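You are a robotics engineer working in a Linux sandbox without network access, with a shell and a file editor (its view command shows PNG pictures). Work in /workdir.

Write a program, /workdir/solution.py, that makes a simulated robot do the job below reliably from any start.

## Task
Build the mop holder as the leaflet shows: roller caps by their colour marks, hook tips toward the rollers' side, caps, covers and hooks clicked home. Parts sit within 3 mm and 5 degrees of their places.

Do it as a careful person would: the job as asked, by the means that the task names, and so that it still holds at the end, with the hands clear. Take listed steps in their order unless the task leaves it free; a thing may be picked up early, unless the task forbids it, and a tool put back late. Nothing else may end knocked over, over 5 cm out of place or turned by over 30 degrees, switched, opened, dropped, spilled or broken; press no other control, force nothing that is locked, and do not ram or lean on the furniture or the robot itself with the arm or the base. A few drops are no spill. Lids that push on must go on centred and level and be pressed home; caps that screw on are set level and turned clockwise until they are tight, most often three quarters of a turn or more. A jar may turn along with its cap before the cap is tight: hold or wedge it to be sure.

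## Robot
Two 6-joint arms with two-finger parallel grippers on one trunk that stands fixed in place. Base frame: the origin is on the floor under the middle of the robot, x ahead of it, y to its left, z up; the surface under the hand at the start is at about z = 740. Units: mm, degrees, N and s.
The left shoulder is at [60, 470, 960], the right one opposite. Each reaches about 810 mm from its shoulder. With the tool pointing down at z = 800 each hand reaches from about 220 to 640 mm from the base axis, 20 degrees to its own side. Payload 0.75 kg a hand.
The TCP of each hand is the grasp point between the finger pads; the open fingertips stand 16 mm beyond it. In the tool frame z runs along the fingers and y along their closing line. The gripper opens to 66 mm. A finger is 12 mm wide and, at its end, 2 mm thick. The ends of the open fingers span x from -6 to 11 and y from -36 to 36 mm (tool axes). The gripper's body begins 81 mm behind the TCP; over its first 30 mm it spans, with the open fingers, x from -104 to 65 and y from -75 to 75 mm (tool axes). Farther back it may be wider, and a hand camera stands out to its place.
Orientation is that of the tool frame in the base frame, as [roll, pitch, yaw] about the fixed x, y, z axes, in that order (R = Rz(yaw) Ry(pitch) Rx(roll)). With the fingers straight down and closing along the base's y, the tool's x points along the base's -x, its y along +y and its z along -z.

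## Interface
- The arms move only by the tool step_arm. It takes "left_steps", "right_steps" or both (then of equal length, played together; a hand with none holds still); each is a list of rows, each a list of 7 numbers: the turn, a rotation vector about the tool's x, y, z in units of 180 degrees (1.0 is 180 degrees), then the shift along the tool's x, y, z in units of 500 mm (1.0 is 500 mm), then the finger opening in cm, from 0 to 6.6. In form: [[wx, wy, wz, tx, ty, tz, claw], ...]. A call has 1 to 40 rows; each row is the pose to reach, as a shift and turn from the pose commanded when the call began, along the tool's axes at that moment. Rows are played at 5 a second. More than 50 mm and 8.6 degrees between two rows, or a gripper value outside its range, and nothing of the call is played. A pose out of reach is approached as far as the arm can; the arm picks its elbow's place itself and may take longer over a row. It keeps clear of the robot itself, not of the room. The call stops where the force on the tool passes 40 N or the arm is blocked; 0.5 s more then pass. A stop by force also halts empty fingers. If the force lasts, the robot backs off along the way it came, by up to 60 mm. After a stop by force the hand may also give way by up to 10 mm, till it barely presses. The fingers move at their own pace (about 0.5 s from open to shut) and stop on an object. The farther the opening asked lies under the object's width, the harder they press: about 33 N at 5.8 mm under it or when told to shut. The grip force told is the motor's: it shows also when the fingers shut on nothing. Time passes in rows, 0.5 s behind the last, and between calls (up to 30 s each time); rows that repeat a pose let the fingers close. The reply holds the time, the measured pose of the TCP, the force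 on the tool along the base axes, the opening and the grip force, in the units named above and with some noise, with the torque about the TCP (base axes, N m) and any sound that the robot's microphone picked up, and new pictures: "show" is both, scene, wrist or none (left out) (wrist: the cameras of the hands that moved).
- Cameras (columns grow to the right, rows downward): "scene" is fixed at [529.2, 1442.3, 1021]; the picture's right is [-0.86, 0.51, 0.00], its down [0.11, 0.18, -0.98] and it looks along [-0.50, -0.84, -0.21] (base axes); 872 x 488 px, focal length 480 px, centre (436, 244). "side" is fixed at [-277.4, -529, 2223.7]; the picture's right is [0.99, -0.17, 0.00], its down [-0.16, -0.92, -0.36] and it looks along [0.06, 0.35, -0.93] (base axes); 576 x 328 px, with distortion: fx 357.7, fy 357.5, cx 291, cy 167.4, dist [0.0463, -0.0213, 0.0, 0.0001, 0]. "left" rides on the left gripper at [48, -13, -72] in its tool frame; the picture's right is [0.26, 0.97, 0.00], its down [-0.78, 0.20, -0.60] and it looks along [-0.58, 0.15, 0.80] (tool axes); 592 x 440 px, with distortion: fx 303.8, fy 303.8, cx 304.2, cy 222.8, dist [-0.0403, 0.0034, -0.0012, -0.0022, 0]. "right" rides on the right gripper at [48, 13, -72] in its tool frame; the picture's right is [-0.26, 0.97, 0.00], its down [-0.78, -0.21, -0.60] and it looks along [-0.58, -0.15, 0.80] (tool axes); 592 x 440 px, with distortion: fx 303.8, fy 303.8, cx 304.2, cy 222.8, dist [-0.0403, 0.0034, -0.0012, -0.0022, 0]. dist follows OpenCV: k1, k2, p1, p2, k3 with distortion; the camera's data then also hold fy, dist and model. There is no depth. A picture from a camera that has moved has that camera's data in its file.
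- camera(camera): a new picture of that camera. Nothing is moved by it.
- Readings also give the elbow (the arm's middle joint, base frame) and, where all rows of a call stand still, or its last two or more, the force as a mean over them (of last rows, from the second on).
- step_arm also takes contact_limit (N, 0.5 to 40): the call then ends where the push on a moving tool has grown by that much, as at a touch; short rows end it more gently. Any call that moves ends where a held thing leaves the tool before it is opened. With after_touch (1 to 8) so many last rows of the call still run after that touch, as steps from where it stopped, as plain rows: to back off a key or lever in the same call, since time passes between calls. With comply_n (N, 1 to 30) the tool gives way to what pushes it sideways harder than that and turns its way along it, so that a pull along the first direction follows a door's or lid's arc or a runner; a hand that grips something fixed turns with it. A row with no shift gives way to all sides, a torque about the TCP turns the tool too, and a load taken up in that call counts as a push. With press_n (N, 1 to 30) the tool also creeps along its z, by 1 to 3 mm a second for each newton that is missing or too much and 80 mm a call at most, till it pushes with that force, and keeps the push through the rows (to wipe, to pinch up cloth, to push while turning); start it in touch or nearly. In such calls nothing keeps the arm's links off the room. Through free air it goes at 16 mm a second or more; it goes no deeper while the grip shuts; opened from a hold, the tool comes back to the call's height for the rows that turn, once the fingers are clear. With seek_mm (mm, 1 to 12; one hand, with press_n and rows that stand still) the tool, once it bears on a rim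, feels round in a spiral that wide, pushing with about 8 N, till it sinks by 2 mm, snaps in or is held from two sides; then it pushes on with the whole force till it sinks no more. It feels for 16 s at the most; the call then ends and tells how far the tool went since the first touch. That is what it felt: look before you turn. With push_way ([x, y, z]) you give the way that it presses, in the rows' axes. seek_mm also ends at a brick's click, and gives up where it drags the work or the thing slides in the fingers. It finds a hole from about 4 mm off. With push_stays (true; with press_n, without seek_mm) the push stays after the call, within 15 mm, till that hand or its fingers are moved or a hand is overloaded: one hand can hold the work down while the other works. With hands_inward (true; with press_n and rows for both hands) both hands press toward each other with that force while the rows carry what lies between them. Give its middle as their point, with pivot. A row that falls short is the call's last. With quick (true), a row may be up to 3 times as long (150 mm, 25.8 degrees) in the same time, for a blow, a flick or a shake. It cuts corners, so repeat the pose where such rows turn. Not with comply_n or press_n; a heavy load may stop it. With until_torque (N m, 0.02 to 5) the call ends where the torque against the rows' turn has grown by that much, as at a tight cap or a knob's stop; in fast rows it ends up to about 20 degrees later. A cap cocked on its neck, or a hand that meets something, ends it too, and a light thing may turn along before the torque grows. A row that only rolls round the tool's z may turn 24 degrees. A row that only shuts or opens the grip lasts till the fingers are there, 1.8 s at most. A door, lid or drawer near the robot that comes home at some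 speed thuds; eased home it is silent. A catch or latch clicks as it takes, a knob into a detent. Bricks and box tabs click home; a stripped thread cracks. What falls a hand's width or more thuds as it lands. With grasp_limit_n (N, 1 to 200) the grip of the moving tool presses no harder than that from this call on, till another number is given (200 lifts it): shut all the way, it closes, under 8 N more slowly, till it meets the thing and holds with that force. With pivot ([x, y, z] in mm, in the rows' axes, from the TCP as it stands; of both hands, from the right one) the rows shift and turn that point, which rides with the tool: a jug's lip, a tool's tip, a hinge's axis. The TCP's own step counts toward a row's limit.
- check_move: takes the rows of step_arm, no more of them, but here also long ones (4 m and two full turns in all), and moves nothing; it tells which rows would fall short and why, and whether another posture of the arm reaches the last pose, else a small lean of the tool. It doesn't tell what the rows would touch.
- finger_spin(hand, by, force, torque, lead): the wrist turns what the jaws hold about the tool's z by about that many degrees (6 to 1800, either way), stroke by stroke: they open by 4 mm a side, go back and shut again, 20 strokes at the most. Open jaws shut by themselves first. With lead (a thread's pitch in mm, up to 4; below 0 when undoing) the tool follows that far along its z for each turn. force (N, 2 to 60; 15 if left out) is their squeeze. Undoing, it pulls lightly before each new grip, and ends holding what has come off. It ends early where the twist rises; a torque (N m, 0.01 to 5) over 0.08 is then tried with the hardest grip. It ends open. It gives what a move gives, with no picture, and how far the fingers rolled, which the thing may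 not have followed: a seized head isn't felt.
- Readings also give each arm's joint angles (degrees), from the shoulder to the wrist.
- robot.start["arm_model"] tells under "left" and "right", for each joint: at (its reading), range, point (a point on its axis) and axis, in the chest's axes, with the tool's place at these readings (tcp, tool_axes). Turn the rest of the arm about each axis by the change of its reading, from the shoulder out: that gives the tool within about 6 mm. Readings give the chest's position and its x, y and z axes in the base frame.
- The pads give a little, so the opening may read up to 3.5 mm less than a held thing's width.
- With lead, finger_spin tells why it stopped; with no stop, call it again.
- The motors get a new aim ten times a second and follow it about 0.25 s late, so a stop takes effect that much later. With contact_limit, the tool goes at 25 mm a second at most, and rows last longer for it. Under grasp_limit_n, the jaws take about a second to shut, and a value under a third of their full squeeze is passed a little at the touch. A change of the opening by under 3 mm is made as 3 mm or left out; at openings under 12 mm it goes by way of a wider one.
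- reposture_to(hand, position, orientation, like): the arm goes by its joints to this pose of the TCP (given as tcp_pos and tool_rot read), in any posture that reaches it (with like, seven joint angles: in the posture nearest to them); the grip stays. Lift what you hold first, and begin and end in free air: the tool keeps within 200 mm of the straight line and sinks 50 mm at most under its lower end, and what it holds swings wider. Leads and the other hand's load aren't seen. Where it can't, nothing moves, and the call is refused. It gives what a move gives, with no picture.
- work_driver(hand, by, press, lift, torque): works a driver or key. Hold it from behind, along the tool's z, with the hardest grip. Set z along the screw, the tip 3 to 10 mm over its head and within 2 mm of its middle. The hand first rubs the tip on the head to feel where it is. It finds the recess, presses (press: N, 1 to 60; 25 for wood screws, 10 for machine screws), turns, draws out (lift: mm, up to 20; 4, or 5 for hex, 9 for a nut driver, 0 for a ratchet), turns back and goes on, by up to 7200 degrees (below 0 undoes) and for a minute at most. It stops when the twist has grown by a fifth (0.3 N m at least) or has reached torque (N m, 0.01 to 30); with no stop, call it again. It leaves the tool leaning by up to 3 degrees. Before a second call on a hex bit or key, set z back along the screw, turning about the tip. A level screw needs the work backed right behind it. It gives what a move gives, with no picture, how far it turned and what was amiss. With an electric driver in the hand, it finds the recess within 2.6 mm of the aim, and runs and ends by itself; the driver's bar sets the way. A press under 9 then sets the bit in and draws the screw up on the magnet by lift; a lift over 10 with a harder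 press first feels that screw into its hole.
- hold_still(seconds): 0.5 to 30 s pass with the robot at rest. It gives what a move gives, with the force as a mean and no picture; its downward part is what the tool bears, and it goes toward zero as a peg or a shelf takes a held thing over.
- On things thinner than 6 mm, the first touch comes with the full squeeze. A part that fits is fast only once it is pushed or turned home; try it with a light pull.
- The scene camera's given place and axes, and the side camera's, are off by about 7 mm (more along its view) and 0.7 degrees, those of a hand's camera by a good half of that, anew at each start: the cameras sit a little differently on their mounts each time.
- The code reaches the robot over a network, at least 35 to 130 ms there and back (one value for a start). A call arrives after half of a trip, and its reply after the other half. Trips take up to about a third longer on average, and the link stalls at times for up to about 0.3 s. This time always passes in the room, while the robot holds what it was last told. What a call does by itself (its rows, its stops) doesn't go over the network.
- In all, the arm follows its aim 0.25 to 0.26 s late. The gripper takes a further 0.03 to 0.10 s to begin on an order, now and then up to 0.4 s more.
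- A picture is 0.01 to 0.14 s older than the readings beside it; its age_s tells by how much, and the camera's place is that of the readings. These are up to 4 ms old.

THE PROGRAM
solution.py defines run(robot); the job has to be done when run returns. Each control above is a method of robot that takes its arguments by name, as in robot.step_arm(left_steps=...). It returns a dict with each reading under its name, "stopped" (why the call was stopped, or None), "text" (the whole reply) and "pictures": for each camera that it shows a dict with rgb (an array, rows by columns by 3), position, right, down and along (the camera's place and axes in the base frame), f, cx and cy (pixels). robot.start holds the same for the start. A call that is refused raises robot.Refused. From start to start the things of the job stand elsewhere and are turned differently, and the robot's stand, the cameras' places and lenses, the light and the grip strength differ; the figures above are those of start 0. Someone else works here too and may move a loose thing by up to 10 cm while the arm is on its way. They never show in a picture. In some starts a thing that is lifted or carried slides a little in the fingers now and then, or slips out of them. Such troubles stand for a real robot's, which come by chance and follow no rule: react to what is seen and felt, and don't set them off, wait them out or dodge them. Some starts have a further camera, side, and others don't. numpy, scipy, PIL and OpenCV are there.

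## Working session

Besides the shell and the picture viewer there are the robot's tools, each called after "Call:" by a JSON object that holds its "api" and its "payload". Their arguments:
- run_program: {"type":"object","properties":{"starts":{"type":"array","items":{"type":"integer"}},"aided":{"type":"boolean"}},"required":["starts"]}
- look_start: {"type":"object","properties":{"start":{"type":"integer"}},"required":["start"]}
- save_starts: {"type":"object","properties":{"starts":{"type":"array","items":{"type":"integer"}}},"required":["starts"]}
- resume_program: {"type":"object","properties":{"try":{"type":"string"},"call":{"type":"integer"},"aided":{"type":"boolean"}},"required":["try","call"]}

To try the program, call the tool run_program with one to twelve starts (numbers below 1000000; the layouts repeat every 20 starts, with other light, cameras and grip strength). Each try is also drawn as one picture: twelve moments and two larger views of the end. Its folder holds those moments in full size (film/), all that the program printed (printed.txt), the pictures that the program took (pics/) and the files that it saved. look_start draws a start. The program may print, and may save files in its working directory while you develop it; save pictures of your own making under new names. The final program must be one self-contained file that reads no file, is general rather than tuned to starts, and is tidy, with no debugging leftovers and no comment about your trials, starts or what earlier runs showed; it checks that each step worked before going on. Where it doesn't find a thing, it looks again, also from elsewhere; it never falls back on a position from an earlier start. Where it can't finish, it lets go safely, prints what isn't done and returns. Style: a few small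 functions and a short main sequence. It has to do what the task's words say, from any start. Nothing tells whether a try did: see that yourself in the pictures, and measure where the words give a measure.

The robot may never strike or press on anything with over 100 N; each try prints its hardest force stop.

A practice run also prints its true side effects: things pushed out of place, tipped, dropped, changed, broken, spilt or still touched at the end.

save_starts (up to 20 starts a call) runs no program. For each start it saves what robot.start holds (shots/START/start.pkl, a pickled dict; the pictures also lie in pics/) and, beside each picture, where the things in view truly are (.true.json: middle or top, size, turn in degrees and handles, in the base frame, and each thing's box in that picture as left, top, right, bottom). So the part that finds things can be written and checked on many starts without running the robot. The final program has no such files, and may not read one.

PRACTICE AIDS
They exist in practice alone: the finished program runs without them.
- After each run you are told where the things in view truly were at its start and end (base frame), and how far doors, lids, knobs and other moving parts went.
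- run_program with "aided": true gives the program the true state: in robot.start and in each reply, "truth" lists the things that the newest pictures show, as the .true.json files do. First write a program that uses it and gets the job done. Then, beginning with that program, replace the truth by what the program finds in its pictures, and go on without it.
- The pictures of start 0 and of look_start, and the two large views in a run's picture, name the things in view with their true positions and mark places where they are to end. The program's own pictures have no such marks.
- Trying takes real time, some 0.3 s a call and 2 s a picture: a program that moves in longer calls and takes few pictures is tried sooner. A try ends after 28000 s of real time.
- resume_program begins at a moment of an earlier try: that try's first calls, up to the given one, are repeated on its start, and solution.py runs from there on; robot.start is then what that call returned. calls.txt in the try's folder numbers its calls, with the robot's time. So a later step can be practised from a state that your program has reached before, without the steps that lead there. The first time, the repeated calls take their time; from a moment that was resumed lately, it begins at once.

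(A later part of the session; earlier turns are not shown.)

```bash
cd /workdir && cat core.py
```

```text
from functools import lru_cache
from itertools import combinations, product

import cv2
import numpy as np
from numpy.linalg import inv, norm
from scipy.spatial.transform import Rotation
import sys; sys.path.insert(0, '/workdir'); from dbg import *  #D

# ---------------------------------------------------------------- geometry

TABLE, TRAY_FLOOR, PLATE_TOP = 740.0, 744.0, 752.0


def frame(rot=np.eye(3), pos=(0, 0, 0)):
    m = np.eye(4)
    m[:3, :3], m[:3, 3] = rot, pos
    return m


def shift(x, y, z):
    return frame(pos=(x, y, z))


def turn(axis, degrees):
    c, s = np.cos(np.radians(degrees)), np.sin(np.radians(degrees))
    i, j = (axis + 1) % 3, (axis + 2) % 3
    m = np.eye(4)
    m[i, i], m[i, j], m[j, i], m[j, j] = c, -s, s, c
    return m


def flat(x, y, z, yaw=0.0):
    return shift(x, y, z) @ turn(2, yaw)


def yaw_of(m):
    return np.degrees(np.arctan2(m[1, 0], m[0, 0]))


def wrap(degrees):
    return (degrees + 180) % 360 - 180


def twist(x):
    """The frame for a shift (mm) and a rotation vector (degrees)."""
    return frame(cv2.Rodrigues(np.radians(x[3:]))[0], x[:3])


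def untwist(m):
    return np.r_[m[:3, 3], Rotation.from_matrix(m[:3, :3]).as_rotvec(degrees=True)]


def apply(m, points):
    return np.asarray(points, float) @ m[:3, :3].T + m[:3, 3]


def spread(*sigmas):
    return np.diag(np.square(sigmas, dtype=float))


# ---------------------------------------------------------------- shapes
# A shape is a list of convex solids, each a look and its corner points.

BRIGHT, DARK = (.33, .34, .33), (-.33, -.34, -.33)
LOOKS = dict(white=[BRIGHT] * 2, black=[DARK] * 2, chrome=[BRIGHT, DARK], slate=[(-1.1, -.1, .85), (-.2, -.2, -.2)],
             red=[(1, -.5, -.5)] * 2, green=[(-1, 1, -.15)] * 2, blue=[(-.8, -.2, 1)] * 2, lime=[(.4, .6, -1)] * 2)
TOPS = dict(dome=LOOKS['white'], lid=LOOKS['slate'])  # these also show against the solid that they top


def lathe(u, v, *rings):
    a = np.linspace(0, 2 * np.pi, 28, endpoint=False)
    return np.vstack([np.c_[u + r * np.cos(a), v + r * np.sin(a), np.full(len(a), z)] for r, z in rings])


def block(u, v, *layers):
    return np.array([(u + i * a / 2, v + j * b / 2, z) for a, b, z in layers for i in (-1, 1) for j in (-1, 1)])


def moved(m, shape):
    return [(look, apply(m, points)) for look, points in shape]


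AXLES = [(u, 12) for u in (-140, -90, -25, 25, 90, 140)]
STUDS = [(u, -28) for u in (-172.5, -57.5, 57.5, 172.5)]
BOSSES = [(-205, 12), (205, 12)]
CRADLE = (57.5, 24)
MARKS = dict(red=(-115, -28), blue=(0, -28), green=(115, -28))
PLATE = ([(colour, block(*at, (36, 8, .1))) for colour, at in MARKS.items()]
         + [('white', block(0, 41.15, (390, 2, .1)))]
         + [('white', lathe(*at, (5.05, 0), (5.05, 23.9), (4.6, 24.4))) for at in AXLES]
         + [('white', lathe(*at, (3.55, 24.4), (3.55, 32.3), (2.85, 33))) for at in AXLES]
         + [('white', block(*at, (9.7, 9.7, 0), (9.7, 9.7, 9.5), (8.7, 8.7, 10))) for at in STUDS]
         + [('white', lathe(*at, (6, 0), (6, 7), (5.5, 7.5))) for at in BOSSES]
         + [('black', block(CRADLE[0] + u, CRADLE[1] + v, (a, b, 0), (a, b, 4))) for s in (-1, 1)
            for u, v, a, b in ((17.6 * s, 0, 2, 17.2), (14 * s, 7.6, 9, 2), (14 * s, -7.6, 9, 2))])


def stem():
    """The hook's bent stem, as short tubes between rings."""
    bends = [shift(0, 4.2, 30.5) @ turn(0, -angle) @ shift(0, -7.1, 0) for angle in (0, 36, 71.5)]
    rings = [apply(m, lathe(0, 0, (3.05, 0))) for m in [shift(0, -2.9, 14), *bends, bends[-1] @ shift(0, 0, 10.8)]]
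    return [('slate', np.vstack(pair)) for pair in zip(rings, rings[1:])]


SHAPES = dict(
    roller=[('slate', lathe(0, 0, (13.87, 0), (13.87, 23.7)))],
    level=[('lime', block(0, 0, (31.6, 11.7, 0), (31.6, 11.7, 14.3)))],
    hook=[('slate', block(0, 0, (20, 20, 0), (20.9, 20.9, .8), (20.9, 20.9, 14.3), (20, 20, 15.1)))] + stem(),
    cover=[('chrome', lathe(0, 0, (14.05, 10.9), (9.8, 13.8), (4.2, 16)))],
    **{colour: [(colour, lathe(0, 0, (10.4, 0), (10.85, 1), (10.85, 13.2), (9.6, 15.2)))] for colour in MARKS})
HULLS = dict(SHAPES, stray=[(None, lathe(0, 0, (12, 0), (12, 28)))],
             hook=SHAPES['hook'][:1] + [('lid', block(0, 0, (20.9, 20.9, 14.3), (20, 20, 15.1)))] + stem(),
             cover=[('white', lathe(0, 0, (14, 0), (14, 10.9))), ('dome', SHAPES['cover'][0][1])])
WIDTHS = dict(roller=27.8, level=11.8, hook=21, cover=28, red=21.7, blue=21.7, green=21.7)
MIDDLES = dict(roller=12.5, level=9, hook=8, cover=7, red=8, blue=8, green=8)

PAD_X, TIP_Z = 3.7, 17.0
TIP = np.array([PAD_X, 0, TIP_Z])
FINGER = np.array([(8.7, .1, 17.1), (-1.3, .1, 17.1), (8.7, 1.9, 17.1), (-1.3, 1.9, 17.1),
                   (20, 4.4, -30), (-17.5, 4.4, -30), (18.3, 21.7, -30), (-17.5, 21.7, -30)])
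KNUCKLE = np.array([(x, y, z) for x, z in ((19, -30), (33, -42), (36, -55), (-20, -30), (-20, -50))
                    for y in (3, 22)])


def fingers(opening, solid=FINGER):
    return [('black', (solid + [0, opening / 2, 0]) * [1, side, 1]) for side in (-1, 1)]


class Part:
    def __init__(self, kind, pose):
        self.kind, self.pose, self.sure = kind, pose, True
        self.fit, self.fill = Fit(pose), 0  #D

    def middle(self):
        return apply(self.pose, (0, 0, 8))

    def points(self):
        return apply(self.pose, np.vstack([points for _, points in HULLS[self.kind]]))


class Dropped(Exception):
    """A part has left the fingers."""


class Stuck(Exception):
    """The job can't go on."""


# ---------------------------------------------------------------- pictures

def colours(tint):
    """Masks for the colours, from the logarithms of red and of blue over green."""
    red, blue = tint[..., 0], tint[..., 1]
    return dict(red=(red > .45) & (blue > -red / 2), green=(red < -.3) & (blue < -.1), blue=blue - red > .55,
                lime=(blue < -.55) & (abs(red + .08) < .12), khaki=(abs(blue + .26) < .15) & (abs(red - .09) < .1))


class View:
    """One picture of a hand's camera."""

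    def __init__(self, picture):
        self.rgb = picture['rgb']
        self.smooth = cv2.GaussianBlur(self.rgb.astype(np.float32), (0, 0), .7)
        self.tint = np.log((self.smooth[..., ::2] + 8) / (self.smooth[..., 1:2] + 8))
        self.f, self.centre = picture['f'], np.array([picture['cx'], picture['cy']])
        self.dist = np.array(picture.get('dist', np.zeros(5)))
        self.size = np.array(self.rgb.shape[1::-1])
        self.hidden = np.zeros(self.rgb.shape[:2], bool)

    def camera(self):
        return self.arm.pose(self.q) @ self.arm.mount

    def ground(self, uv, z):
        """The points at height z that these pixels show."""
        camera = self.camera()
        rays = self.ray(uv) @ camera[:3, :3].T
        return camera[:3, 3] + rays * (z - camera[2, 3]) / np.minimum(rays[..., 2:], -.05)

    def patches(self, mask, z):
        """The patches of a mask as rectangles on a level plane: middle, length, width and heading."""
        for contour in cv2.findContours(mask.astype(np.uint8), cv2.RETR_EXTERNAL, cv2.CHAIN_APPROX_SIMPLE)[0]:
            if cv2.contourArea(contour) > 20:
                middle, (a, b), angle = cv2.minAreaRect(self.ground(contour[:, 0], z)[:, :2].astype(np.float32))
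                yield np.array(middle), max(a, b), min(a, b), angle + 90 * (a < b)

    def pixels(self, n):
        x, y = n[..., 0], n[..., 1]
        k1, k2, p1, p2 = self.dist[:4]
        r = x * x + y * y
        k = 1 + k1 * r + k2 * r * r
        return np.stack([x * k + 2 * p1 * x * y + p2 * (r + 2 * x * x),
                         y * k + p1 * (r + 2 * y * y) + 2 * p2 * x * y], -1) * self.f + self.centre

    def project(self, points):
        return self.pixels(np.clip(points[..., :2] / np.maximum(points[..., 2:], 1), -2.5, 2.5))

    def ray(self, uv):
        n = aim = (np.asarray(uv, float) - self.centre) / self.f
        for _ in range(5):
            n = n + aim - (self.pixels(n) - self.centre) / self.f
        return np.concatenate([n, np.ones_like(n[..., :1])], -1)

    def cover(self, pose, shape, margin=0):
        """The pixels that a shape takes up, given its pose in the camera's frame."""
        mask = np.zeros(self.hidden.shape, np.uint8)
        for _, points in shape:
            rim = self.rim(pose, points, 8)
            if rim is not None and len(rim[0]) > 2:
                polygon = [np.round(rim[1]).astype(np.int32)]
                cv2.fillPoly(mask, polygon, 1)
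                if margin:
                    cv2.polylines(mask, polygon, True, 1, 2 * margin)
        return mask > 0

    def rim(self, pose, points, step):
        """Samples of a convex solid's outline: its points, their pixels and outward normals."""
        seen = apply(pose, points)
        if seen[:, 2].min() < 3:
            return None
        n = seen[:, :2] / seen[:, 2:]
        if (n.min(0) > (1.15, .85)).any() or (n.max(0) < (-1.15, -.85)).any():
            return None
        a = cv2.convexHull(n.astype(np.float32), returnPoints=False)[:, 0]
        b = np.roll(a, -1)
        edge = n[b] - n[a]
        length = norm(edge, axis=1) + 1e-9
        ends = np.r_[0, np.cumsum(length)]
        s = np.arange(step / 2, ends[-1] * self.f, step) / self.f
        k = np.searchsorted(ends, s) - 1
        t = ((s - ends[k]) / length[k])[:, None]
        a, b = a[k], b[k]
        w = t / seen[b, 2:] / (t / seen[b, 2:] + (1 - t) / seen[a, 2:])
        return (points[a] * (1 - w) + points[b] * w, self.pixels(np.clip(n[a] + edge[k] * t, -1.3, 1.3)),
                edge[k, ::-1] * [1, -1] / length[k, None])

    def outline(self, pose, shape, hidden, step=4):
        """The outline samples of a shape that can be seen, with the colour weights of their edges."""
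        rims = [(look, rim) for look, points in shape
                if (rim := self.rim(pose, points, step)) is not None and len(rim[0]) > 2]
        out = [(np.zeros((0, 3)), np.zeros((0, 2)), np.zeros((0, 2)), np.zeros((0, 2, 3)))]
        owners = np.zeros(hidden.shape, np.uint8)
        polygons = [[np.round(rim[1]).astype(np.int32)] for _, rim in rims]
        first, last = owners, owners.copy()
        for k in range(len(rims)):
            cv2.fillPoly(last, polygons[k], k + 1)
            cv2.fillPoly(first, polygons[-1 - k], len(rims) - k)
        for k, (look, (points, uv, normal)) in enumerate(rims):
            if look is None:
                continue
            ok = (uv > 3).all(1) & (uv < self.size - 4).all(1)
            for reach in (0, 2):
                x, y = np.clip(np.round(uv + reach * normal).astype(int), 0, self.size - 1).T
                ok &= ~hidden[y, x] & (last[y, x] <= k + 1) & (np.isin(first[y, x], (0, k + 1)) | (look in TOPS))
            out.append((points[ok], uv[ok], normal[ok], np.tile({**LOOKS, **TOPS}[look], (ok.sum(), 1, 1))))
        return [np.concatenate(column) for column in zip(*out)]

    def edges(self, uv, normal, weights, reach):
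        """For each sample, how far outward the best edge lies and how strong it is."""
        s = np.arange(-reach - 1, reach + 1.01, .5)
        at = (uv[:, None] + normal[:, None] * s[None, :, None]).astype(np.float32)
        line = cv2.remap(self.smooth, at[..., 0], at[..., 1], cv2.INTER_LINEAR, borderMode=cv2.BORDER_REPLICATE)
        fall, s = np.einsum('ijk,ilk->ijl', line[:, :-2] - line[:, 2:], weights).max(2), s[1:-1]
        k = np.argmax((fall * np.exp(-.5 * (s / reach) ** 2))[:, 1:-1], 1) + 1
        a, b, c = (fall[np.arange(len(k)), k + i] for i in (-1, 0, 1))
        return s[k] + .5 * np.clip(.5 * (a - c) / np.minimum(a - 2 * b + c, -1e-3), -1, 1), b

    def fit(self, pose, shape, cov, reaches=(12, 8, 5, 3, 2), hidden=None, step=4):
        """Draws a shape's outline onto the picture's edges, from a pose known as well as cov says."""
        hidden = self.hidden if hidden is None else hidden
        fit, prior = Fit(pose), inv(cov)
        for reach in reaches:
            points, uv, normal, weights = self.outline(fit.pose, shape, hidden, step)
            if len(uv) < 8:
                return Fit(pose)
            gap, strength = self.edges(uv, normal, weights, reach)
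            seen = apply(fit.pose, points)
            slope = np.c_[normal, -(normal * seen[:, :2]).sum(1) / seen[:, 2]] * self.f / seen[:, 2:]
            slope = slope @ fit.pose[:3, :3]
            jac = np.c_[slope, np.radians(np.cross(points, slope))]
            so_far, x = untwist(inv(pose) @ fit.pose), np.zeros(6)
            for width in reach * np.array([1, .7, .5, .35, .3, .3]):
                trust = np.clip(strength / 5, 0, 1) ** 2 / (1 + ((gap - jac @ x) / width) ** 2) ** 2
                fit.info = jac.T @ (jac * trust[:, None])
                x = np.linalg.solve(fit.info + prior, jac.T @ (trust * gap) - prior @ so_far)
            fit.pose = fit.pose @ twist(x)
            good = (strength > 2.5) & (abs(gap - jac @ x) < np.hypot(1.1, .55 * self.f / seen[:, 2]))
            fit.hits, fit.share = good.sum(), good.mean()
            fit.dbg = (uv, normal, gap - jac @ x, strength, good)  #D
        return fit


class Fit:
    """A fitted pose, the information on it, and the number and share of outline samples that met an edge."""

    def __init__(self, pose):
        self.pose, self.info, self.hits, self.share = pose, np.zeros((6, 6)), 0, 0.0

    def merit(self):
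        return self.hits * self.share


# ---------------------------------------------------------------- kinematics

SHOULDERS = dict(left=np.array([60, 470, 960.]), right=np.array([60, -470, 960.]))
JOINT_AXES = (2, 1, 1, 2, 1, 2)
LINKS = [shift(0, 0, 0), shift(59.5, 0, 300), shift(0, 0, 200), shift(0, 0, 100), shift(0, 0, 199.8), shift(0, 0, 0)]
STIFFNESS = np.array([3.6, 3.6, 3.6, 2.3, 2.3, 1])
SLACK = np.array([.12, .15, .3, .2, .2, .15])
LOWEST, HIGHEST = np.array([-120, -60, 30, -120, 15, -170]), np.array([120, 67, 165, 120, 120, 170])


def forward(side, q):
    m = shift(*SHOULDERS[side])
    for axis, angle, link in zip(JOINT_AXES, q, LINKS):
        m = m @ turn(axis, angle) @ link
    return m


def inverse(side, m):
    wrist = m[:3, 3] - 199.8 * m[:3, 2] - SHOULDERS[side]
    upper, crank = np.hypot(59.5, 300), np.arctan2(59.5, 300)
    bend = np.arccos(np.clip((wrist @ wrist - upper ** 2 - 300 ** 2) / (600 * upper), -1, 1))
    lift = np.arctan2(norm(wrist[:2]), wrist[2]) - np.arctan2(300 * np.sin(bend), upper + 300 * np.cos(bend))
    q = np.degrees([np.arctan2(wrist[1], wrist[0]), lift - crank, bend + crank])
    w = (turn(2, q[0]) @ turn(1, q[1] + q[2]))[:3, :3].T @ m[:3, :3]
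    return np.r_[q, np.degrees([np.arctan2(w[1, 2], w[0, 2]), np.arccos(np.clip(w[2, 2], -1, 1)),
                                np.arctan2(w[2, 1], -w[2, 0])])]


def hand_at(point, yaw, lean=0.0):
    """The hand's pose with the middle of its fingertips at a point; it leans toward the heading yaw."""
    return flat(*point, yaw) @ turn(1, 180 - lean) @ shift(*-TIP)


def heading_of(hand):
    return wrap(yaw_of(hand @ turn(2, 90)) - 90)


def lean_of(hand):
< truncated lines 341-353 >
...CP's shift (mm) and turn (degrees) for a degree of each joint."""
    m = forward(side, q)
    steps = np.array([untwist(inv(m) @ forward(side, q + .01 * unit)) / .01 for unit in np.eye(6)])
    return (steps.reshape(6, 2, 3) @ m[:3, :3].T).reshape(6, 6).T


def dead_band(q):
    """How far each joint rests beyond its command after a rising and after a falling move."""
    reach = 306 * np.sin(np.radians(q[1] + 11.2)) + 300 * np.sin(np.radians(q[1] + q[2]))
    return (np.array([-.15, reach / 1150, -.15, -.15, -.15, -.2]),
            np.array([.15, .63 + reach / 240, .55, .15, .25, .2]))


def between(a, b, step=20):
    """Poses along the straight way from a to b, without a."""
    way = untwist(inv(a) @ b)
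    n = int(max(norm(way[:3]) / step, norm(way[3:]) / 7)) + 1
    return [a @ twist(way * k / n) for k in range(1, n + 1)]


class Arm:
    """One arm, moved in true coordinates: its joint errors, camera mount and friction are allowed for."""

    ERRORS = [1, 1, 1, 2, 2, 2] + [.2, .2, .2, .5, .5, .3] + [.7, .7, .7, .3, .3, .3] + [2]

    def __init__(self, robot, side):
        self.robot, self.side, self.claw, self.clicks = robot, side, 66.0, 0
        self.sign = np.sign(SHOULDERS[side][1])
        self.errors = np.zeros(len(self.ERRORS))
        self.note(robot.start)
        self.command, self.bias, self.sense, self.load = self.read.copy(), np.zeros(6), np.zeros(6), None
        picture = robot.start['pictures'][side]
        given = frame(np.c_[picture['right'], picture['down'], picture['along']], picture['position'])
        self.mount = twist(untwist(inv(self.read) @ given))
        self.cast = np.median(View(picture).tint, (0, 1))
        self.resync()

    def note(self, reply):
        self.reply, self.width = reply, reply[self.side + '_gripper_width']
        self.clicks += 'snap' in str(reply.get('heard'))
        if reply.get('heard'): say('   heard', reply['heard'])  #D
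        rot = Rotation.from_euler('xyz', reply[self.side + '_tool_rot'], degrees=True)
        self.read = frame(rot.as_matrix(), reply[self.side + '_tcp_pos'])
        self.q = inverse(self.side, self.read)

    def joint_errors(self, q, errors):
        return errors[:6] + errors[6:12] * np.sin(np.radians(q - [0, 35, 80, 0, 60, 0]))

    def pose(self, q=None, errors=None):
        """Where the hand truly is at these joint readings."""
        q, errors = self.q if q is None else q, self.errors if errors is None else errors
        return shift(0, 0, errors[18]) @ forward(self.side, q + self.joint_errors(q, errors)) @ twist(errors[12:18])

    def joints(self, pose):
        """The joint readings at which the hand truly has this pose."""
        true = inverse(self.side, shift(0, 0, -self.errors[18]) @ pose @ inv(twist(self.errors[12:18])))
        return true - self.joint_errors(true - self.errors[:6], self.errors)

    def play(self, commands, claw=None, **options):
        """Sends commanded poses as rows, forty to a call."""
        self.claw = self.claw if claw is None else float(np.clip(claw, 0, 66))
        poses = []
        for command in commands:
            poses += between((poses or [self.command])[-1], command, 46)
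        for k in range(0, len(poses), 40):
            steps = [untwist(inv(self.command) @ pose) for pose in poses[k:k + 40]]
            rows = [[*(s[3:] / 180), *(s[:3] / 500), self.claw / 10] for s in steps]
            self.note(self.robot.step_arm(**{self.side + '_steps': rows}, **options))
            self.command = poses[k:k + 40][-1]
            if stopped := self.reply['stopped']:
                say('STOPPED', self.side, self.reply['stopped'], tip(self.pose()))  #D
                self.resync()
            if self.load and self.width < WIDTHS[self.load.kind] - 5:
                self.load = None
                raise Dropped
            if stopped:
                return False
        return True

    def resync(self):
        """Gives the arm an absolute command, so that the steps that follow start from a known one."""
        self.command, self.sense = forward(self.side, self.q - np.mean(dead_band(self.q), 0) - self.bias), np.zeros(6)
        angles = Rotation.from_matrix(self.command[:3, :3]).as_euler('xyz', degrees=True)
        self.note(self.robot.reposture_to(hand=self.side, position=self.command[:3, 3].tolist(),
                                          orientation=angles.tolist(), like=self.reply[self.side + '_joint angles']))

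    def room(self, pose):
        """By how many degrees the joints stay within their useful range at this pose."""
        q = self.joints(pose)
        return min((q - LOWEST).min(), (HIGHEST - q).min())

    def follow(self, path, claw=None, **options):
        """Leads the joints along a path of readings, each commanded to the edge of its dead band."""
        commands, last, sense = [], self.q, np.zeros(6)
        lag = self.q - inverse(self.side, self.command) - self.bias
        for q in path:
            rising, falling = dead_band(q)
            moves = abs(q - last) > .015
            sense = np.where(moves, np.sign(q - last), sense)
            lag = np.where(sense > 0, rising, np.where(sense < 0, falling, lag))
            commands.append(forward(self.side, q - lag - self.bias))
            last = np.where(moves, q, last)
        before, self.sense = self.q, np.where(sense, sense, self.sense)
        if not self.play(commands, claw, **options):
            return False
        went = (sense != 0) & (abs(self.q - before) > .15)
        self.bias = np.clip(self.bias + went * .5 * np.clip(self.q - path[-1], -1, 1), -2, 2)
        return True

    def glide(self, goal, step=20, claw=None):
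        """Moves the hand along a straight line."""
        return self.go(between(self.pose(), goal, step), claw)

    def arc(self, a, b):
        """Poses from a to b for long ways: the fingertips go straight, and the hand turns as the joints do."""
        qa, qb = self.joints(a), self.joints(b)
        n = int(max(norm(tip(b) - tip(a)) / 35, norm((qb - qa)[3:] - [0, 0, (qb - qa)[0]]) / 6.5, 1)) + 1
        poses = [self.pose(qa + (qb - qa) * k / n) for k in range(n + 1)]
        return [shift(*tip(a) + (tip(b) - tip(a)) * k / n - tip(pose)) @ pose for k, pose in enumerate(poses)]

    def go(self, poses, claw=None):
        return self.follow([self.joints(pose) for pose in poses], claw)

    def settle(self, goal, side=.4, height=1.5, angle=.8, point=TIP, tries=8):
        """Corrects the hand till the given point of it and its attitude are within these limits."""
        def miss(q):
            pose = self.pose(q)
            rot = Rotation.from_matrix(goal[:3, :3] @ pose[:3, :3].T).as_rotvec(degrees=True)
            return np.r_[apply(goal, point) - apply(pose, point), rot] / [side, side, height, angle, angle, angle]
        for n in range(tries):
            e = miss(self.q)
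            if max(norm(e[:2]), abs(e[2]), norm(e[3:])) < 1:
                self.n = n  #D
                return True
            jac = np.array([(e - miss(self.q + .01 * unit)) / .01 for unit in np.eye(6)]).T
            step = np.linalg.solve(jac.T @ jac + np.diag([3, 3, 1, .1, .1, .1]) * min(1, 4 / norm(e) ** 2), jac.T @ e)
            self.follow([self.q + step / max(1, abs(step).max() / 3)])
        self.n = tries  #D
        return False

    def inch(self, point, step):
        """Moves a point of the hand a short step by shoulder and wrist alone, the other joints resting in their slack."""
        at = apply(self.pose(), point)
        jac = np.array([apply(self.pose(self.q + .01 * unit), point) - at for unit in np.eye(6)]).T / .01
        turns = np.zeros(6)
        turns[[1, 3, 4]] = np.linalg.solve(jac[:, [1, 3, 4]], step)
        if turns[1] < .05:
            turns[[1, 3, 4]] = 0, *np.linalg.solve(jac[:2, 3:5], step[:2])
        sense, command = np.sign(turns) * (abs(turns) > .05), inverse(self.side, self.command)
        if sense[1]:
            command[1] = max(command[1], (self.q - dead_band(self.q)[0] - self.bias)[1] - .3)
        turns, self.sense = turns * abs(sense) + (sense - self.sense) * SLACK, sense
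        self.play([forward(self.side, command + turns)])

    def wiggle(self, degrees):
        """Leads the fingertips once round a small circle with the wrist."""
        middle = inverse(self.side, self.command)
        angles = np.linspace(0, 2.5 * np.pi, 16)
        turns = [(0, 0, 0, np.cos(a) / np.sin(np.radians(middle[4])), np.sin(a), 0) for a in angles] + [np.zeros(6)] * 2
        self.play([forward(self.side, middle + degrees * np.array(t)) for t in turns])

    def push(self, goal, force, rows=4):
        """Commands a pose and, beyond it, the give of each joint under a downward force at the fingertips."""
        q = self.joints(goal)
        arm = goal[:3, :3] @ TIP
        jac = jacobian(self.side, q)
        torque = -force * (np.degrees(jac[2]) + np.cross(jac[3:].T, arm)[:, 2]) / 1000
        rising, falling = dead_band(q)
        lag = (rising + falling) / 2 + (rising - falling) / 2 * np.clip(torque * 3, -1, 1)
        start, end = inverse(self.side, self.command), q - lag - self.bias + torque / STIFFNESS
        return self.play([forward(self.side, start + (end - start) * min(k / rows, 1)) for k in range(1, rows + 2)])

    def grip(self, opening):
        self.play([self.command] * 2, opening)
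        return self.width

    def look(self):
        return self.view(self.robot.camera(camera=self.side)['pictures'][self.side])

    def view(self, picture):
        view = View(picture)
        view.q, view.arm, view.opening = self.q, self, self.width
        view.hidden = view.cover(inv(self.mount), fingers(self.width) + fingers(self.width, KNUCKLE), 4)
        if self.load:
            self.see_load(view)
            view.hidden |= view.cover(inv(self.mount) @ self.load.pose, HULLS[self.load.kind], 4)
        return view

    def see_load(self, view):
        """Finds how the held part sits in the fingers: near where it was, or slid down along the pads."""
        held, shape = self.load.pose, HULLS[self.load.kind]
        axes = np.kron(np.eye(2), held[:3, :3])
        down = -self.pose()[2, :3] * (1, 0, 1)
        fits = [view.fit(inv(self.mount) @ shift(*down * mm) @ held, shape,
                         axes.T @ spread(1.2, .4, .6, .3, .4, .3) @ axes, (6, 4, 3, 2), step=3) for mm in (0, 2.5, 5, 7.5)]
        fit = max(fits, key=lambda fit: fit.share + .15 * (fit is fits[0]))
        say('   in hand', fit.hits, *['%.2f' % f.share for f in fits], axes @ untwist(inv(held) @ self.mount @ fit.pose), 'SLID' if fit is not fits[0] else ''); note(view, fit, held=held, kind=self.load.kind)  #D
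        if fit.share > .6:
            self.load.pose = self.mount @ fit.pose

    def sight(self, point, distance, yaw, lean):
        """A pose from which the camera sees a point, leaning as little beyond lean as the reach allows."""
        for lean in range(lean, 60, 5):
            hand = hand_at((0, 0, 0), yaw, lean)
            hand = shift(*(point - apply(hand @ self.mount, (0, -.22 * distance, distance)))) @ hand
            if self.room(hand) > 4:
                return hand

    def heading(self, point):
        x, y = point[:2] - SHOULDERS[self.side][:2]
        return np.degrees(np.arctan2(y, x))

    def find_mount(self, view):
        """Finds the camera's place on the hand from the outline of the open fingertips."""
        hand = inv(self.mount)
        far = np.ones(view.hidden.shape, np.uint8)
        for tip in view.project(apply(hand, [(PAD_X, y * view.opening / 2, TIP_Z) for y in (-1, 1)])):
            cv2.circle(far, tuple(tip.astype(int)), 120, 0, -1)
        fit = view.fit(hand, fingers(view.opening), spread(5, 5, 5, .15, .15, .15),
                       (36, 36, 28, 20, 14, 9, 6, 4, 3, 2), far > 0, 3)
        say(self.side, 'mount', '%.2f' % fit.share, inv(fit.pose)[:3, 3])  #D
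        if fit.share > .75:
            self.mount = inv(fit.pose)
        return fit.share > .75


class Tracker:
    """What is known of the plate's place and, from every sight of it, of both arms' errors."""

    def __init__(self, robot):
        self.arms = [Arm(robot, side) for side in SHOULDERS]
        self.state = np.zeros(2 * len(Arm.ERRORS) + 3)
        self.cov = spread(*Arm.ERRORS, *Arm.ERRORS, 50, 50, 10)
        self.placed = []

    def plate(self, state=None):
        x, y, yaw = (self.state if state is None else state)[-3:]
        return flat(x, y, PLATE_TOP, yaw)

    def errors_of(self, arm, state):
        return np.split(state[:-3], 2)[self.arms.index(arm)]

    def doubt_plate(self, mm):
        self.cov[-3:, -3:] += spread(mm, mm, mm / 4)

    def fit_plate(self, view, state, cov, reaches):
        def expected(s):
            return inv(view.arm.pose(view.q, self.errors_of(view.arm, s)) @ view.arm.mount) @ self.plate(s)
        pose = expected(state)
        jac = np.array([untwist(inv(pose) @ expected(state + .01 * unit)) / .01 for unit in np.eye(len(state))]).T
        doubt = jac @ cov @ jac.T + spread(.3, .3, .3, .08, .08, .08)
        fit = view.fit(pose, PLATE + self.placed, doubt, reaches)
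        gain = cov @ jac.T @ inv(doubt)
        fit.state = state + gain @ untwist(inv(pose) @ fit.pose)
        fit.cov = cov - gain @ (doubt - inv(inv(doubt) + fit.info / 2)) @ gain.T
        return fit

    def see_plate(self, view):
        """Fits the plate where it is thought to be, or else nearby or where its colour marks suggest."""
        fit = self.fit_plate(view, self.state, self.cov, (8, 5, 3, 2, 2))
        if fit.share < .85:
            cov = self.cov + spread(*np.zeros(len(self.state) - 3), 12, 12, 3)
            other = max((self.fit_plate(view, np.r_[self.state[:-3], place], cov, (24, 16, 10, 6, 4, 3, 2))
                         for place in [self.state[-3:], *plate_guesses(view)]), key=Fit.merit)
            fit = other if other.merit() > 1.2 * fit.merit() else fit
        say('   plate', fit.hits, '%.2f' % fit.share, fit.state[-3:], fit.state[-3:] - self.state[-3:]); note(view, plate=(self.plate(), list(self.placed)))  #D
        note(view, fit)  #D
        if fit.share < .6 or fit.hits < 60:
            return None
        self.state, self.cov = fit.state, (fit.cov + fit.cov.T) / 2
        for arm in self.arms:
            arm.errors = self.errors_of(arm, self.state)
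        return view.camera() @ fit.pose


def plate_guesses(view):
    """Places of the plate (x, y, yaw) that agree with two of its colour marks."""
    masks = colours(view.tint - view.arm.cast)
    marks = [(np.array(MARKS[colour]), middle) for colour in MARKS
             for middle, length, width, _ in view.patches(masks[colour] & ~view.hidden, PLATE_TOP)
             if 24 < length < 48 and 3 < width < 14]
    for (a, p), (b, q) in combinations(marks, 2):
        if .8 * norm(b - a) < norm(q - p) < 1.2 * norm(b - a):
            yaw = np.degrees(np.arctan2(*(q - p)[::-1]))
            yield [*((p + q) / 2 - turn(2, yaw)[:2, :2] @ (a + b) / 2), yaw]
```

```bash
cd /workdir && cat find.py; cat lg.sh; cat off.py | head -60; cat redo.py | head -50
```

```text
from core import *  #X

# ---------------------------------------------------------------- finding loose parts

CORNER, CELLS = np.array([160, -740]), (620, 1440)
GRID = np.stack(np.meshgrid(*map(np.arange, CELLS), indexing='ij'), -1) + CORNER
SIGHT = 754.0


def paint(image, points, value, corner=CORNER):
    """Fills the convex hull of table points in a map of one pixel a millimetre."""
    hull = cv2.convexHull(np.round((points[:, :2] - corner)[:, ::-1] * 8).astype(np.int32))
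    return cv2.fillConvexPoly(image, hull, value, shift=3)


def upright(pose):
    return pose[2, 2] > .9


def square(size):
    return np.ones((size, size), np.uint8)


def disc(size):
    return cv2.getStructuringElement(cv2.MORPH_ELLIPSE, (size, size))


class Plan:
    """A picture laid flat on the table, one pixel a millimetre, with a mask for each look."""

    def __init__(self, view):
        self.view, self.camera = view, view.camera()
        self.tried = []  #D
        uv = view.project(apply(inv(self.camera), np.dstack([GRID, np.full(CELLS, SIGHT)])[::4, ::4] + [1.5, 1.5, 0]))
        uv = cv2.resize(uv.astype(np.float32), CELLS[::-1])
        self.seen = cv2.remap(np.uint8(~view.hidden), uv, None, cv2.INTER_NEAREST) > 0
        self.seen &= norm(GRID - self.camera[:2, 3], axis=2) < 1.5 * (self.camera[2, 3] - SIGHT)
        rgb = cv2.remap(view.smooth, uv, None, cv2.INTER_LINEAR) + 8
        tint = np.log(rgb[..., ::2] / rgb[..., 1:2]) - view.arm.cast
        self.masks, cool, grey = colours(tint), cv2.blur(tint[..., 1] - tint[..., 0], (3, 3)), rgb.mean(2) * self.seen
        light = cv2.morphologyEx(cv2.morphologyEx(rgb.mean(2), cv2.MORPH_OPEN, square(13)) * self.seen, cv2.MORPH_CLOSE, square(41))
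        halfway = np.clip(cv2.morphologyEx(cool, cv2.MORPH_OPEN, square(41)) / 2 + .09, -.08, .2)
        shade = grey / (light + 1)
        self.masks['slate'] = (cool - halfway > (shade - .6) / 2.5) & (shade < .8) & (cool < .45) & (tint[..., 0] > -.2)
        grey = cv2.morphologyEx(grey, cv2.MORPH_CLOSE, disc(9)) + 300 * ~self.seen
        self.masks['chrome'] = (grey > 1.15 * cv2.morphologyEx(grey, cv2.MORPH_OPEN, disc(33))) & (abs(cool) < .14)

    def shadow(self, points):
        """Where points show in the plan."""
        eye = self.camera[:3, 3]
        return eye + (points - eye) * (SIGHT - eye[2]) / np.minimum(points[:, 2:] - eye[2], -1)

    def draw(self, image, pose, shape, value, corner=CORNER):
        for _, points in shape:
            paint(image, self.shadow(apply(pose, points)), value, corner)
        return image

    def shows(self, part):
        """Whether a part is in view with a margin all round."""
        area = cv2.dilate(self.draw(np.zeros(CELLS, np.uint8), part.pose, HULLS[part.kind], 1), disc(7)) > 0
        return area.any() and self.seen[area].mean() > .97

    def match(self, mask, cell, kind, floor):
        """The resting poses of a kind that best cover the mask near a cell."""
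        patch = cv2.getRectSubPix(mask, (141, 141), tuple(map(float, cell[::-1])))
        middle = GRID[cell]
        for rest in RESTS[kind]:
            scored = []
            for yaw in YAWS.get(kind, [0]):
                pose = flat(*middle, floor, yaw) @ rest
                pose = shift(*middle - self.shadow(apply(pose, [(0, 0, 8)]))[0, :2], 0) @ pose
                template = self.draw(np.zeros((121, 121), np.float32), pose, SHAPES[kind], 1, middle - 60)
                _, score, _, at = cv2.minMaxLoc(cv2.matchTemplate(patch, template, cv2.TM_CCORR))
                scored.append((score, shift(at[1] - 10, at[0] - 10, 0) @ pose))
            yield from (pose for _, pose in sorted(scored, key=lambda pair: -pair[0])[:5 if upright(rest) else 2])

    def trace(self, mask, kind, pose):
        """Fits a part's outline from a rough pose, and scores how well it covers the mask."""
        level = np.kron(np.eye(2), pose[:3, :3])
        cov = level.T @ spread(2, 2, 1, .3, .3, 8 * (kind in YAWS) + .1) @ level
        fit = self.view.fit(inv(self.camera) @ pose, SHAPES[kind], cov, (4, 3, 2, 2), step=2)
        part = Part(kind, self.camera @ fit.pose)
        inside = mask[self.draw(np.zeros(CELLS, np.uint8), part.pose, SHAPES[kind], 1) > 0]
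        part.fit, part.fill, part.score = fit, inside.mean(), inside.sum() * (.5 + fit.share)
        return part

    def parts(self, floor):
        """The parts that rest where the floor's height is known."""
        found, strays = [], []
        for look in dict.fromkeys(shape[0][0] for shape in SHAPES.values()):
            mask = self.seen * (np.clip(3 * cv2.blur(np.float32(self.masks[look]), (5, 5)), 0, 1) * 2 - 1)
            left = np.float32(self.masks[look] & self.seen)
            for _ in range(30):
                fill = cv2.blur(cv2.blur(left, (11, 11)), (7, 7)) * (floor > 0)
                cell = np.unravel_index(fill.argmax(), CELLS)
                if fill[cell] < .7:
                    break
                cv2.circle(left, tuple(map(int, cell[::-1])), 12, 0, -1)
                part = max((self.trace(mask, kind, pose) for kind in SHAPES if SHAPES[kind][0][0] == look
                            for pose in self.match(mask, cell, kind, floor[cell])), key=lambda part: part.score)
                self.tried.append(part)  #D
                if part.fit.share > .65 and part.fill > .5 and part.fit.share + part.fill > 1.4:
                    found.append(part)
                    self.draw(left, part.pose, SHAPES[part.kind], 0)
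                    self.draw(mask, part.pose, SHAPES[part.kind], -1)
                elif look != 'chrome' and fill[cell] > .85:
                    strays.append(Part('stray', shift(*GRID[cell], floor[cell])))
        return found + [stray for stray in strays if all(norm(stray.middle() - part.middle()) > 18 for part in found)]


RESTS = {kind: [np.eye(4)] for kind in SHAPES}
RESTS['hook'] += [shift(0, 0, 10.45) @ turn(1, 90) @ turn(2, angle) for angle in (0, 90, 180, 270)]
YAWS = dict(hook=range(0, 360, 15), level=range(0, 180, 15))


def find_tray(plan):
    """The pose of the khaki tray in a plan."""
    mask = cv2.morphologyEx(np.uint8(plan.masks['khaki'] & plan.seen), cv2.MORPH_OPEN, disc(5))
    for contour in cv2.findContours(mask, cv2.RETR_EXTERNAL, cv2.CHAIN_APPROX_SIMPLE)[0]:
        middle, size, angle = cv2.minAreaRect(np.float32(contour[:, 0, ::-1] + CORNER))
        if abs(max(size) - 300) < 25 and abs(min(size) - 168) < 20:
            return flat(*middle, TABLE, (angle + 90 * (size[0] < size[1]) + 90) % 180 - 90)
#!/bin/bash
# condensed log: lg.sh RUN [from] [to]
awk -v a=${2:-0} -v b=${3:-99999} '$1>=a && $1<=b' runs/$1/log.txt | cut -c1-${W:-200}
"""offline helpers: rebuild views from packs; python3 off.py RUN key key ... -> v/a.png"""
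import pickle, glob, sys
from core import *
from dbg import *
class FakeArm:
    def __init__(s,p): s.p=p; s.mount=p['mount']; s.cast=p.get('cast',np.array([0,-.02])); s.side=p['side']; s.sign=1 if s.side=='left' else -1
    def pose(s,q=None,errors=None): return s.p['cam']@inv(s.mount)
def mk(p):
    if p['rgb'].ndim<3: p['rgb']=cv2.imdecode(p['rgb'],1)
    v=View(p); v.arm=FakeArm(p); v.q=p['q']; v.opening=p['opening']; v.pk=p
    v.hidden=v.cover(inv(p['mount']),fingers(p['opening'])+fingers(p['opening'],KNUCKLE),4); return v
def load(run): return pickle.load(open(glob.glob(f'/workdir/runs/{run}/log.pkl')[0],'rb'))
def get(run,*tags): return [mk(s) for t,s in load(run)[1] if not tags or t in tags]
def shown(p,s=1,box=None):
    if p['rgb'].ndim<3: p['rgb']=cv2.imdecode(p['rgb'],1)
    o=cv2.resize((255*(p['rgb']/255.)**.8).astype(np.uint8),None,fx=s,fy=s,interpolation=cv2.INTER_CUBIC)
    for uv,good in p.get('fits',[]):
        for u,g in zip(uv,good): cv2.circle(o,tuple(np.round((u+.5)*s-.5).astype(int)),0 if s<2 else 1,(255,255,0) if g else (255,0,255),-1)
    return o if box is None else o[int(box[1]*s):int(box[3]*s),int(box[0]*s):int(box[2]*s)].copy()
if __name__=='__main__':
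    ims=[]; S=None; s=1; box=None
    for a in sys.argv[1:]:
        if 'start' in a: S=load(a)[1]
        elif a=='z': s=2; box=(150,40,450,300)
        else:
            lo,hi=(a.split('-')+[a])[:2]
            for k,p in S:
                if int(lo)<=k<=int(hi): o=shown(p,s,box); cv2.putText(o,str(k),(4,16),0,.6,(0,255,255),2); ims.append(o)
    o=tile(ims,3 if len(ims)<10 else 4 if len(ims)<17 else 6); k=min(1,1800/o.shape[1])
    save('/workdir/v/a.png',cv2.resize(o,None,fx=k,fy=k,interpolation=cv2.INTER_AREA))
"""re-run detection offline: python3 redo.py RUN key..."""
import sys
from off import *
from job import *
def bench_for(p):
    B=Bench.__new__(Bench); B.trays,P,B.placed=p['floor']; B.state=np.array([P[0,3],P[1,3],yaw_of(P)]); B.loose=[]; return B
def plan_for(p):
    v=mk(p); B=bench_for(p); P=Plan(v); return v,B,P,P.parts(B.free_floor(P))
if __name__=='__main__':
    ims=[]
    for a in sys.argv[1:]:
        if 'start' in a: S=dict(load(a)[1]); continue
        p=S[int(a)]; v,B,P,F=plan_for(p)
        print(a,' '.join('%s%s(%d,%d)%d/%d%s'%(q.kind[:2],'' if upright(q.pose) else '_',*q.middle()[:2],99*q.fit.share,99*q.fill,'' if q in F else '?') for q in F+[q for q in P.tried if q not in F and q.fit.share+q.fill>1.1]),len(P.tried))
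        p['fits']=[(q.fit.dbg[0],q.fit.dbg[4]) for q in F if hasattr(q.fit,'dbg')]; ims.append(shown(p))
        c=v.ground(np.array([296.,130]),750)[:2]-CORNER; m=np.zeros(CELLS+(3,),np.uint8); m[P.seen]=60
        for k,col in dict(slate=(200,0,200),chrome=(255,255,255),red=(255,0,0),green=(0,255,0),blue=(0,0,255),lime=(255,255,0)).items(): m[P.masks[k]&P.seen]=col
        ims.append(cv2.resize(cv2.getRectSubPix(m,(296,220),(c[1],c[0])),None,fx=2,fy=2,interpolation=cv2.INTER_NEAREST))
    o=tile(ims,4 if len(ims)>2 else 2); k=min(1,1800/o.shape[1]); save('v/a.png',cv2.resize(o,None,fx=k,fy=k,interpolation=cv2.INTER_AREA))
```

```bash
cd /workdir && for r in 104 105 106 108 109 110 112 113; do echo "== $r"; grep -c . runs/027_start$r/log.txt; grep -c RESULT runs/027_start$r/log.txt;  grep -o "BLOCKED\|PRESS HOME\|DROPPED\|SLID\|STOPPED\|not there\|no move\|wiggle" runs/027_start$r/log.txt | sort | uniq -c | tr '\n' ' '; echo; done; ls runs/027_start104
```

```text
== 104
660
19
      3 SLID       9 not there       5 wiggle 
== 105
863
18
      1 PRESS HOME       1 SLID      33 no move      29 not there       8 wiggle 
== 106
511
15
      1 not there       1 wiggle 
== 108
798
18
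     31 no move      14 not there       2 wiggle 
== 109
685
19
      3 PRESS HOME       8 SLID       3 wiggle 
== 110
586
16
      1 BLOCKED       2 SLID      11 no move       7 not there       7 wiggle 
== 112
487
15
      2 SLID       1 STOPPED       3 wiggle 
== 113
677
19
      1 BLOCKED       1 PRESS HOME       2 SLID       1 no move       1 not there      12 wiggle 
calls.txt
film
film.png
log.pkl
log.txt
pics
printed.txt
solution.py
```

```bash
cd /workdir && ./lg.sh 027_start105 | grep -v "lower\|push\| plate " | tail -90
```

```text
1189 cover [205.  12.] left cost 78.0 from [402.1 118.3 752.8] to [306.   0. 740.]  lean 15.0 15.0 yaw 15.0 -60.0
1191    sees 
1191    not there
1191 no move for cover
1194    sees 
1196    sees 
1198    sees 
1200    sees 
1200 no move for cover
1202    sees 
1204    sees st(684,-261)0/0?
1206    sees 
1208    sees 
1208 no move for cover
1210    sees co(395,127)67/98
1210 cover [205.  12.] left cost 62.6 from [395.3 127.5 752.1] to [306.   0. 740.]  lean 5.0 5.0 yaw -75.0 -60.0
1212    sees st(416,133)0/0?
1212    not there
1212 no move for cover
1215    sees 
1217    sees 
1219    sees 
1221    sees 
1221 no move for cover
1223    sees 
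1225    sees st(684,-262)0/0? st(701,-259)0/0?
1227    sees 
1229    sees 
1229 no move for cover
1231    sees co(394,128)73/98
1231 cover [205.  12.] left cost 64.3 from [394.6 128.  752. ] to [306.   0. 740.]  lean -10.0 -10.0 yaw -60.0 -165.0
1233    sees 
1233    not there
1233 no move for cover
1236    sees 
1238    sees 
1240    sees 
1242    sees 
1242 no move for cover
1244    sees 
1246    sees st(685,-261)0/0?
1248    sees 
1250    sees 
1250 no move for cover
1252    sees co(395,128)74/98
1252 cover [205.  12.] left cost 68.4 from [395.2 128.  752. ] to [306.   0. 740.]  lean 20.0 20.0 yaw -75.0 -60.0
1254    sees 
1254    not there
1254 no move for cover
1257    sees 
1259    sees 
1261    sees 
1263    sees 
1263 no move for cover
1265    sees 
1267    sees st(684,-262)0/0?
1269    sees 
1271    sees 
1271 no move for cover
1273    sees co(394,127)75/98
1273 cover [205.  12.] left cost 91.4 from [394.8 127.8 752.1] to [306.   0. 740.]  lean 5.0 5.0 yaw -60.0 -60.0
1275    sees co(401,118)75/99 st(417,134)0/0?
1275    not there
1275 cover [205.  12.] left cost 75.4 from [401.9 118.6 752.2] to [306.   0. 740.]  lean 10.0 10.0 yaw 30.0 -60.0
1277    sees co(404,138)68/99
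1277    not there
1277 cover [205.  12.] left cost 88.1 from [404.8 138.1 740.5] to [306.   0. 740.]  lean 0.0 0.0 yaw 45.0 -60.0
1279    sees co(398,130)68/82
1279    not there
1279 cover [205.  12.] left cost 33.1 from [398.6 130.3 752.4] to [306.   0. 740.]  lean 5.0 5.0 yaw -105.0 -60.0
1282    sees co(392,116)66/99 st(417,133)0/0? st(418,113)0/0? st(383,134)0/0?
1282    not there
1282 cover [205.  12.] left cost 128.8 from [392.3 116.1 751.9] to [306.   0. 740.]  lean -5.0 -5.0 yaw -15.0 -150.0
1284    sees co(401,126)71/84
1284    not there
1284 cover [205.  12.] left cost 34.2 from [401.7 126.4 751.9] to [306.   0. 740.]  lean 5.0 5.0 yaw 45.0 -60.0
1286    sees co(399,136)68/99
1286    not there
1286 cover [205.  12.] left cost 103.5 from [399.7 136.6 740.3] to [306.   0. 740.]  lean 10.0 10.0 yaw -135.0 -60.0
1288    sees co(386,112)67/99 st(353,105)0/0? st(363,124)0/0? st(407,102)0/0?
1288    not there
1288 cover [205.  12.] left cost 81.2 from [386.8 112.8 752.2] to [306.   0. 740.]  lean -0.0 0.0 yaw -0.0 -60.0
1291    sees co(403,127)76/68
1291    not there
1291 cover [205.  12.] left cost 35.4 from [403.3 127.9 751.9] to [306.   0. 740.]  lean 15.0 15.0 yaw -135.0 -60.0
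1293    sees co(385,112)77/98 st(353,105)0/0? st(360,122)0/0?
1293    not there
1293 cover [205.  12.] left cost 50.2 from [385.7 112.4 752.2] to [306.   0. 740.]  lean -10.0 -10.0 yaw 15.0 -165.0
1296    sees co(395,129)65/93
1296    not there
```

```bash
cd /workdir && ./lg.sh 027_start105 1000 1200 | grep -v "lower\|push\| plate " | head -90
```

```text
1001    RESULT hook ok
1001 cover [-205.   12.] right cost 20.5 from [ 499.2 -484.3  744. ] to [306.   0. 740.]  lean 5.0 5.0 yaw -0.0 60.0
1003    sees co(500,-486)93/85
1006    pick [0.4 0.8 0.7] width 27.0 moved [ 1.  -2.2 -0.3]
1009    in hand 80 0.81 0.86 0.92 0.41 [-0.4  0.1  0.7  0.  -0.2 -0. ] 
1015    down 2.0
1019    sees co(307,0)81/94
1019 cover [-205.   12.] left cost 0.2 from [307.6  -0.  739.7] to [399.4 116.8 752. ] FINAL lean 5.0 5.0 yaw -60.0 -44.4
1023    sees 
1023    not there
1023 cover [-205.   12.] right cost 23.7 from [ 522.2 -385.3  743.7] to [306.   0. 740.]  lean 5.0 5.0 yaw 15.0 60.0
1027    sees co(521,-387)94/88
1033    pick [0.3 0.2 0.2] width 26.6 moved [-0.8 -2.4  0.3]
1036    in hand 70 0.74 0.68 0.52 0.57 [-0.1 -0.4  0.3 -0.   0.1  0. ] 
1040    down 15.7
1044    sees co(312,7)67/99
1044 cover [-205.   12.] left cost 1.0 from [312.3   7.7 740.2] to [399.4 116.8 752. ] FINAL lean 15.0 15.0 yaw -60.0 -44.4
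1048    sees co(314,-5)76/98
1048    not there
1048 cover [-205.   12.] left cost 1.0 from [314.9  -5.5 740.7] to [399.4 116.8 752. ] FINAL lean 15.0 15.0 yaw -60.0 -44.4
1050    sees co(314,-3)78/98
1056    pick [0.6 0.1 0.3] width 26.3 moved [-0.6  1.5  0.1]
1059    in hand 50 0.29 0.49 0.52 0.44 [ 1.   0.3  4.7  0.  -0.  -0. ] SLID
1069       wiggle 0.5 [ 2.3 -2.6  9.8]
1070       wiggle 0.8 [ 1.4 -1.7  8.8]
1071       wiggle 1 [1.2 0.6 6.5]
1077    heard snap
1082    RESULT cover ok
1082 no move for cover
1085    sees 
1087    sees 
1089    sees 
1091    sees 
1091 no move for cover
1093    sees 
1095    sees st(684,-261)0/0?
1097    sees 
1099    sees 
1099 no move for cover
1101    sees co(395,127)73/98
1101 cover [205.  12.] left cost 32.4 from [395.2 128.  752. ] to [306.   0. 740.]  lean 5.0 5.0 yaw -75.0 -60.0
1103    sees co(399,114)70/98 st(416,130)0/0?
1103    not there
1103 cover [205.  12.] left cost 67.9 from [399.4 114.9 751.8] to [306.   0. 740.]  lean 5.0 5.0 yaw -105.0 -60.0
1105    sees 
1105    not there
1105 no move for cover
1108    sees 
1110    sees 
1112    sees 
1114    sees 
1114 no move for cover
1116    sees 
1118    sees st(684,-261)0/0?
1120    sees 
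1122    sees 
1122 no move for cover
1124    sees co(395,128)76/98
1124 cover [205.  12.] left cost 33.2 from [395.1 128.1 752. ] to [306.   0. 740.]  lean 10.0 10.0 yaw -60.0 -60.0
1126    sees st(417,133)0/0?
1126    not there
1126 no move for cover
1129    sees 
1131    sees 
1133    sees 
1135    sees 
1135 no move for cover
1137    sees 
1139    sees st(685,-261)0/0? st(702,-258)0/0?
1141    sees 
1143    sees 
1143 no move for cover
1145    sees co(395,127)71/98
1145 cover [205.  12.] left cost 36.3 from [395.3 127.8 752. ] to [306.   0. 740.]  lean -10.0 -10.0 yaw -60.0 -165.0
1147    sees 
1147    not there
1147 no move for cover
1150    sees 
1152    sees 
1154    sees 
1156    sees 
1156 no move for cover
1158    sees 
1160    sees st(684,-261)0/0?
1162    sees 
1164    sees 
1164 no move for cover
1166    sees co(394,127)67/98
1166 cover [205.  12.] left cost 45.4 from [395.  127.5 752.1] to [306.   0. 740.]  lean 25.0 25.0 yaw -75.0 -105.0
1168    sees 
```

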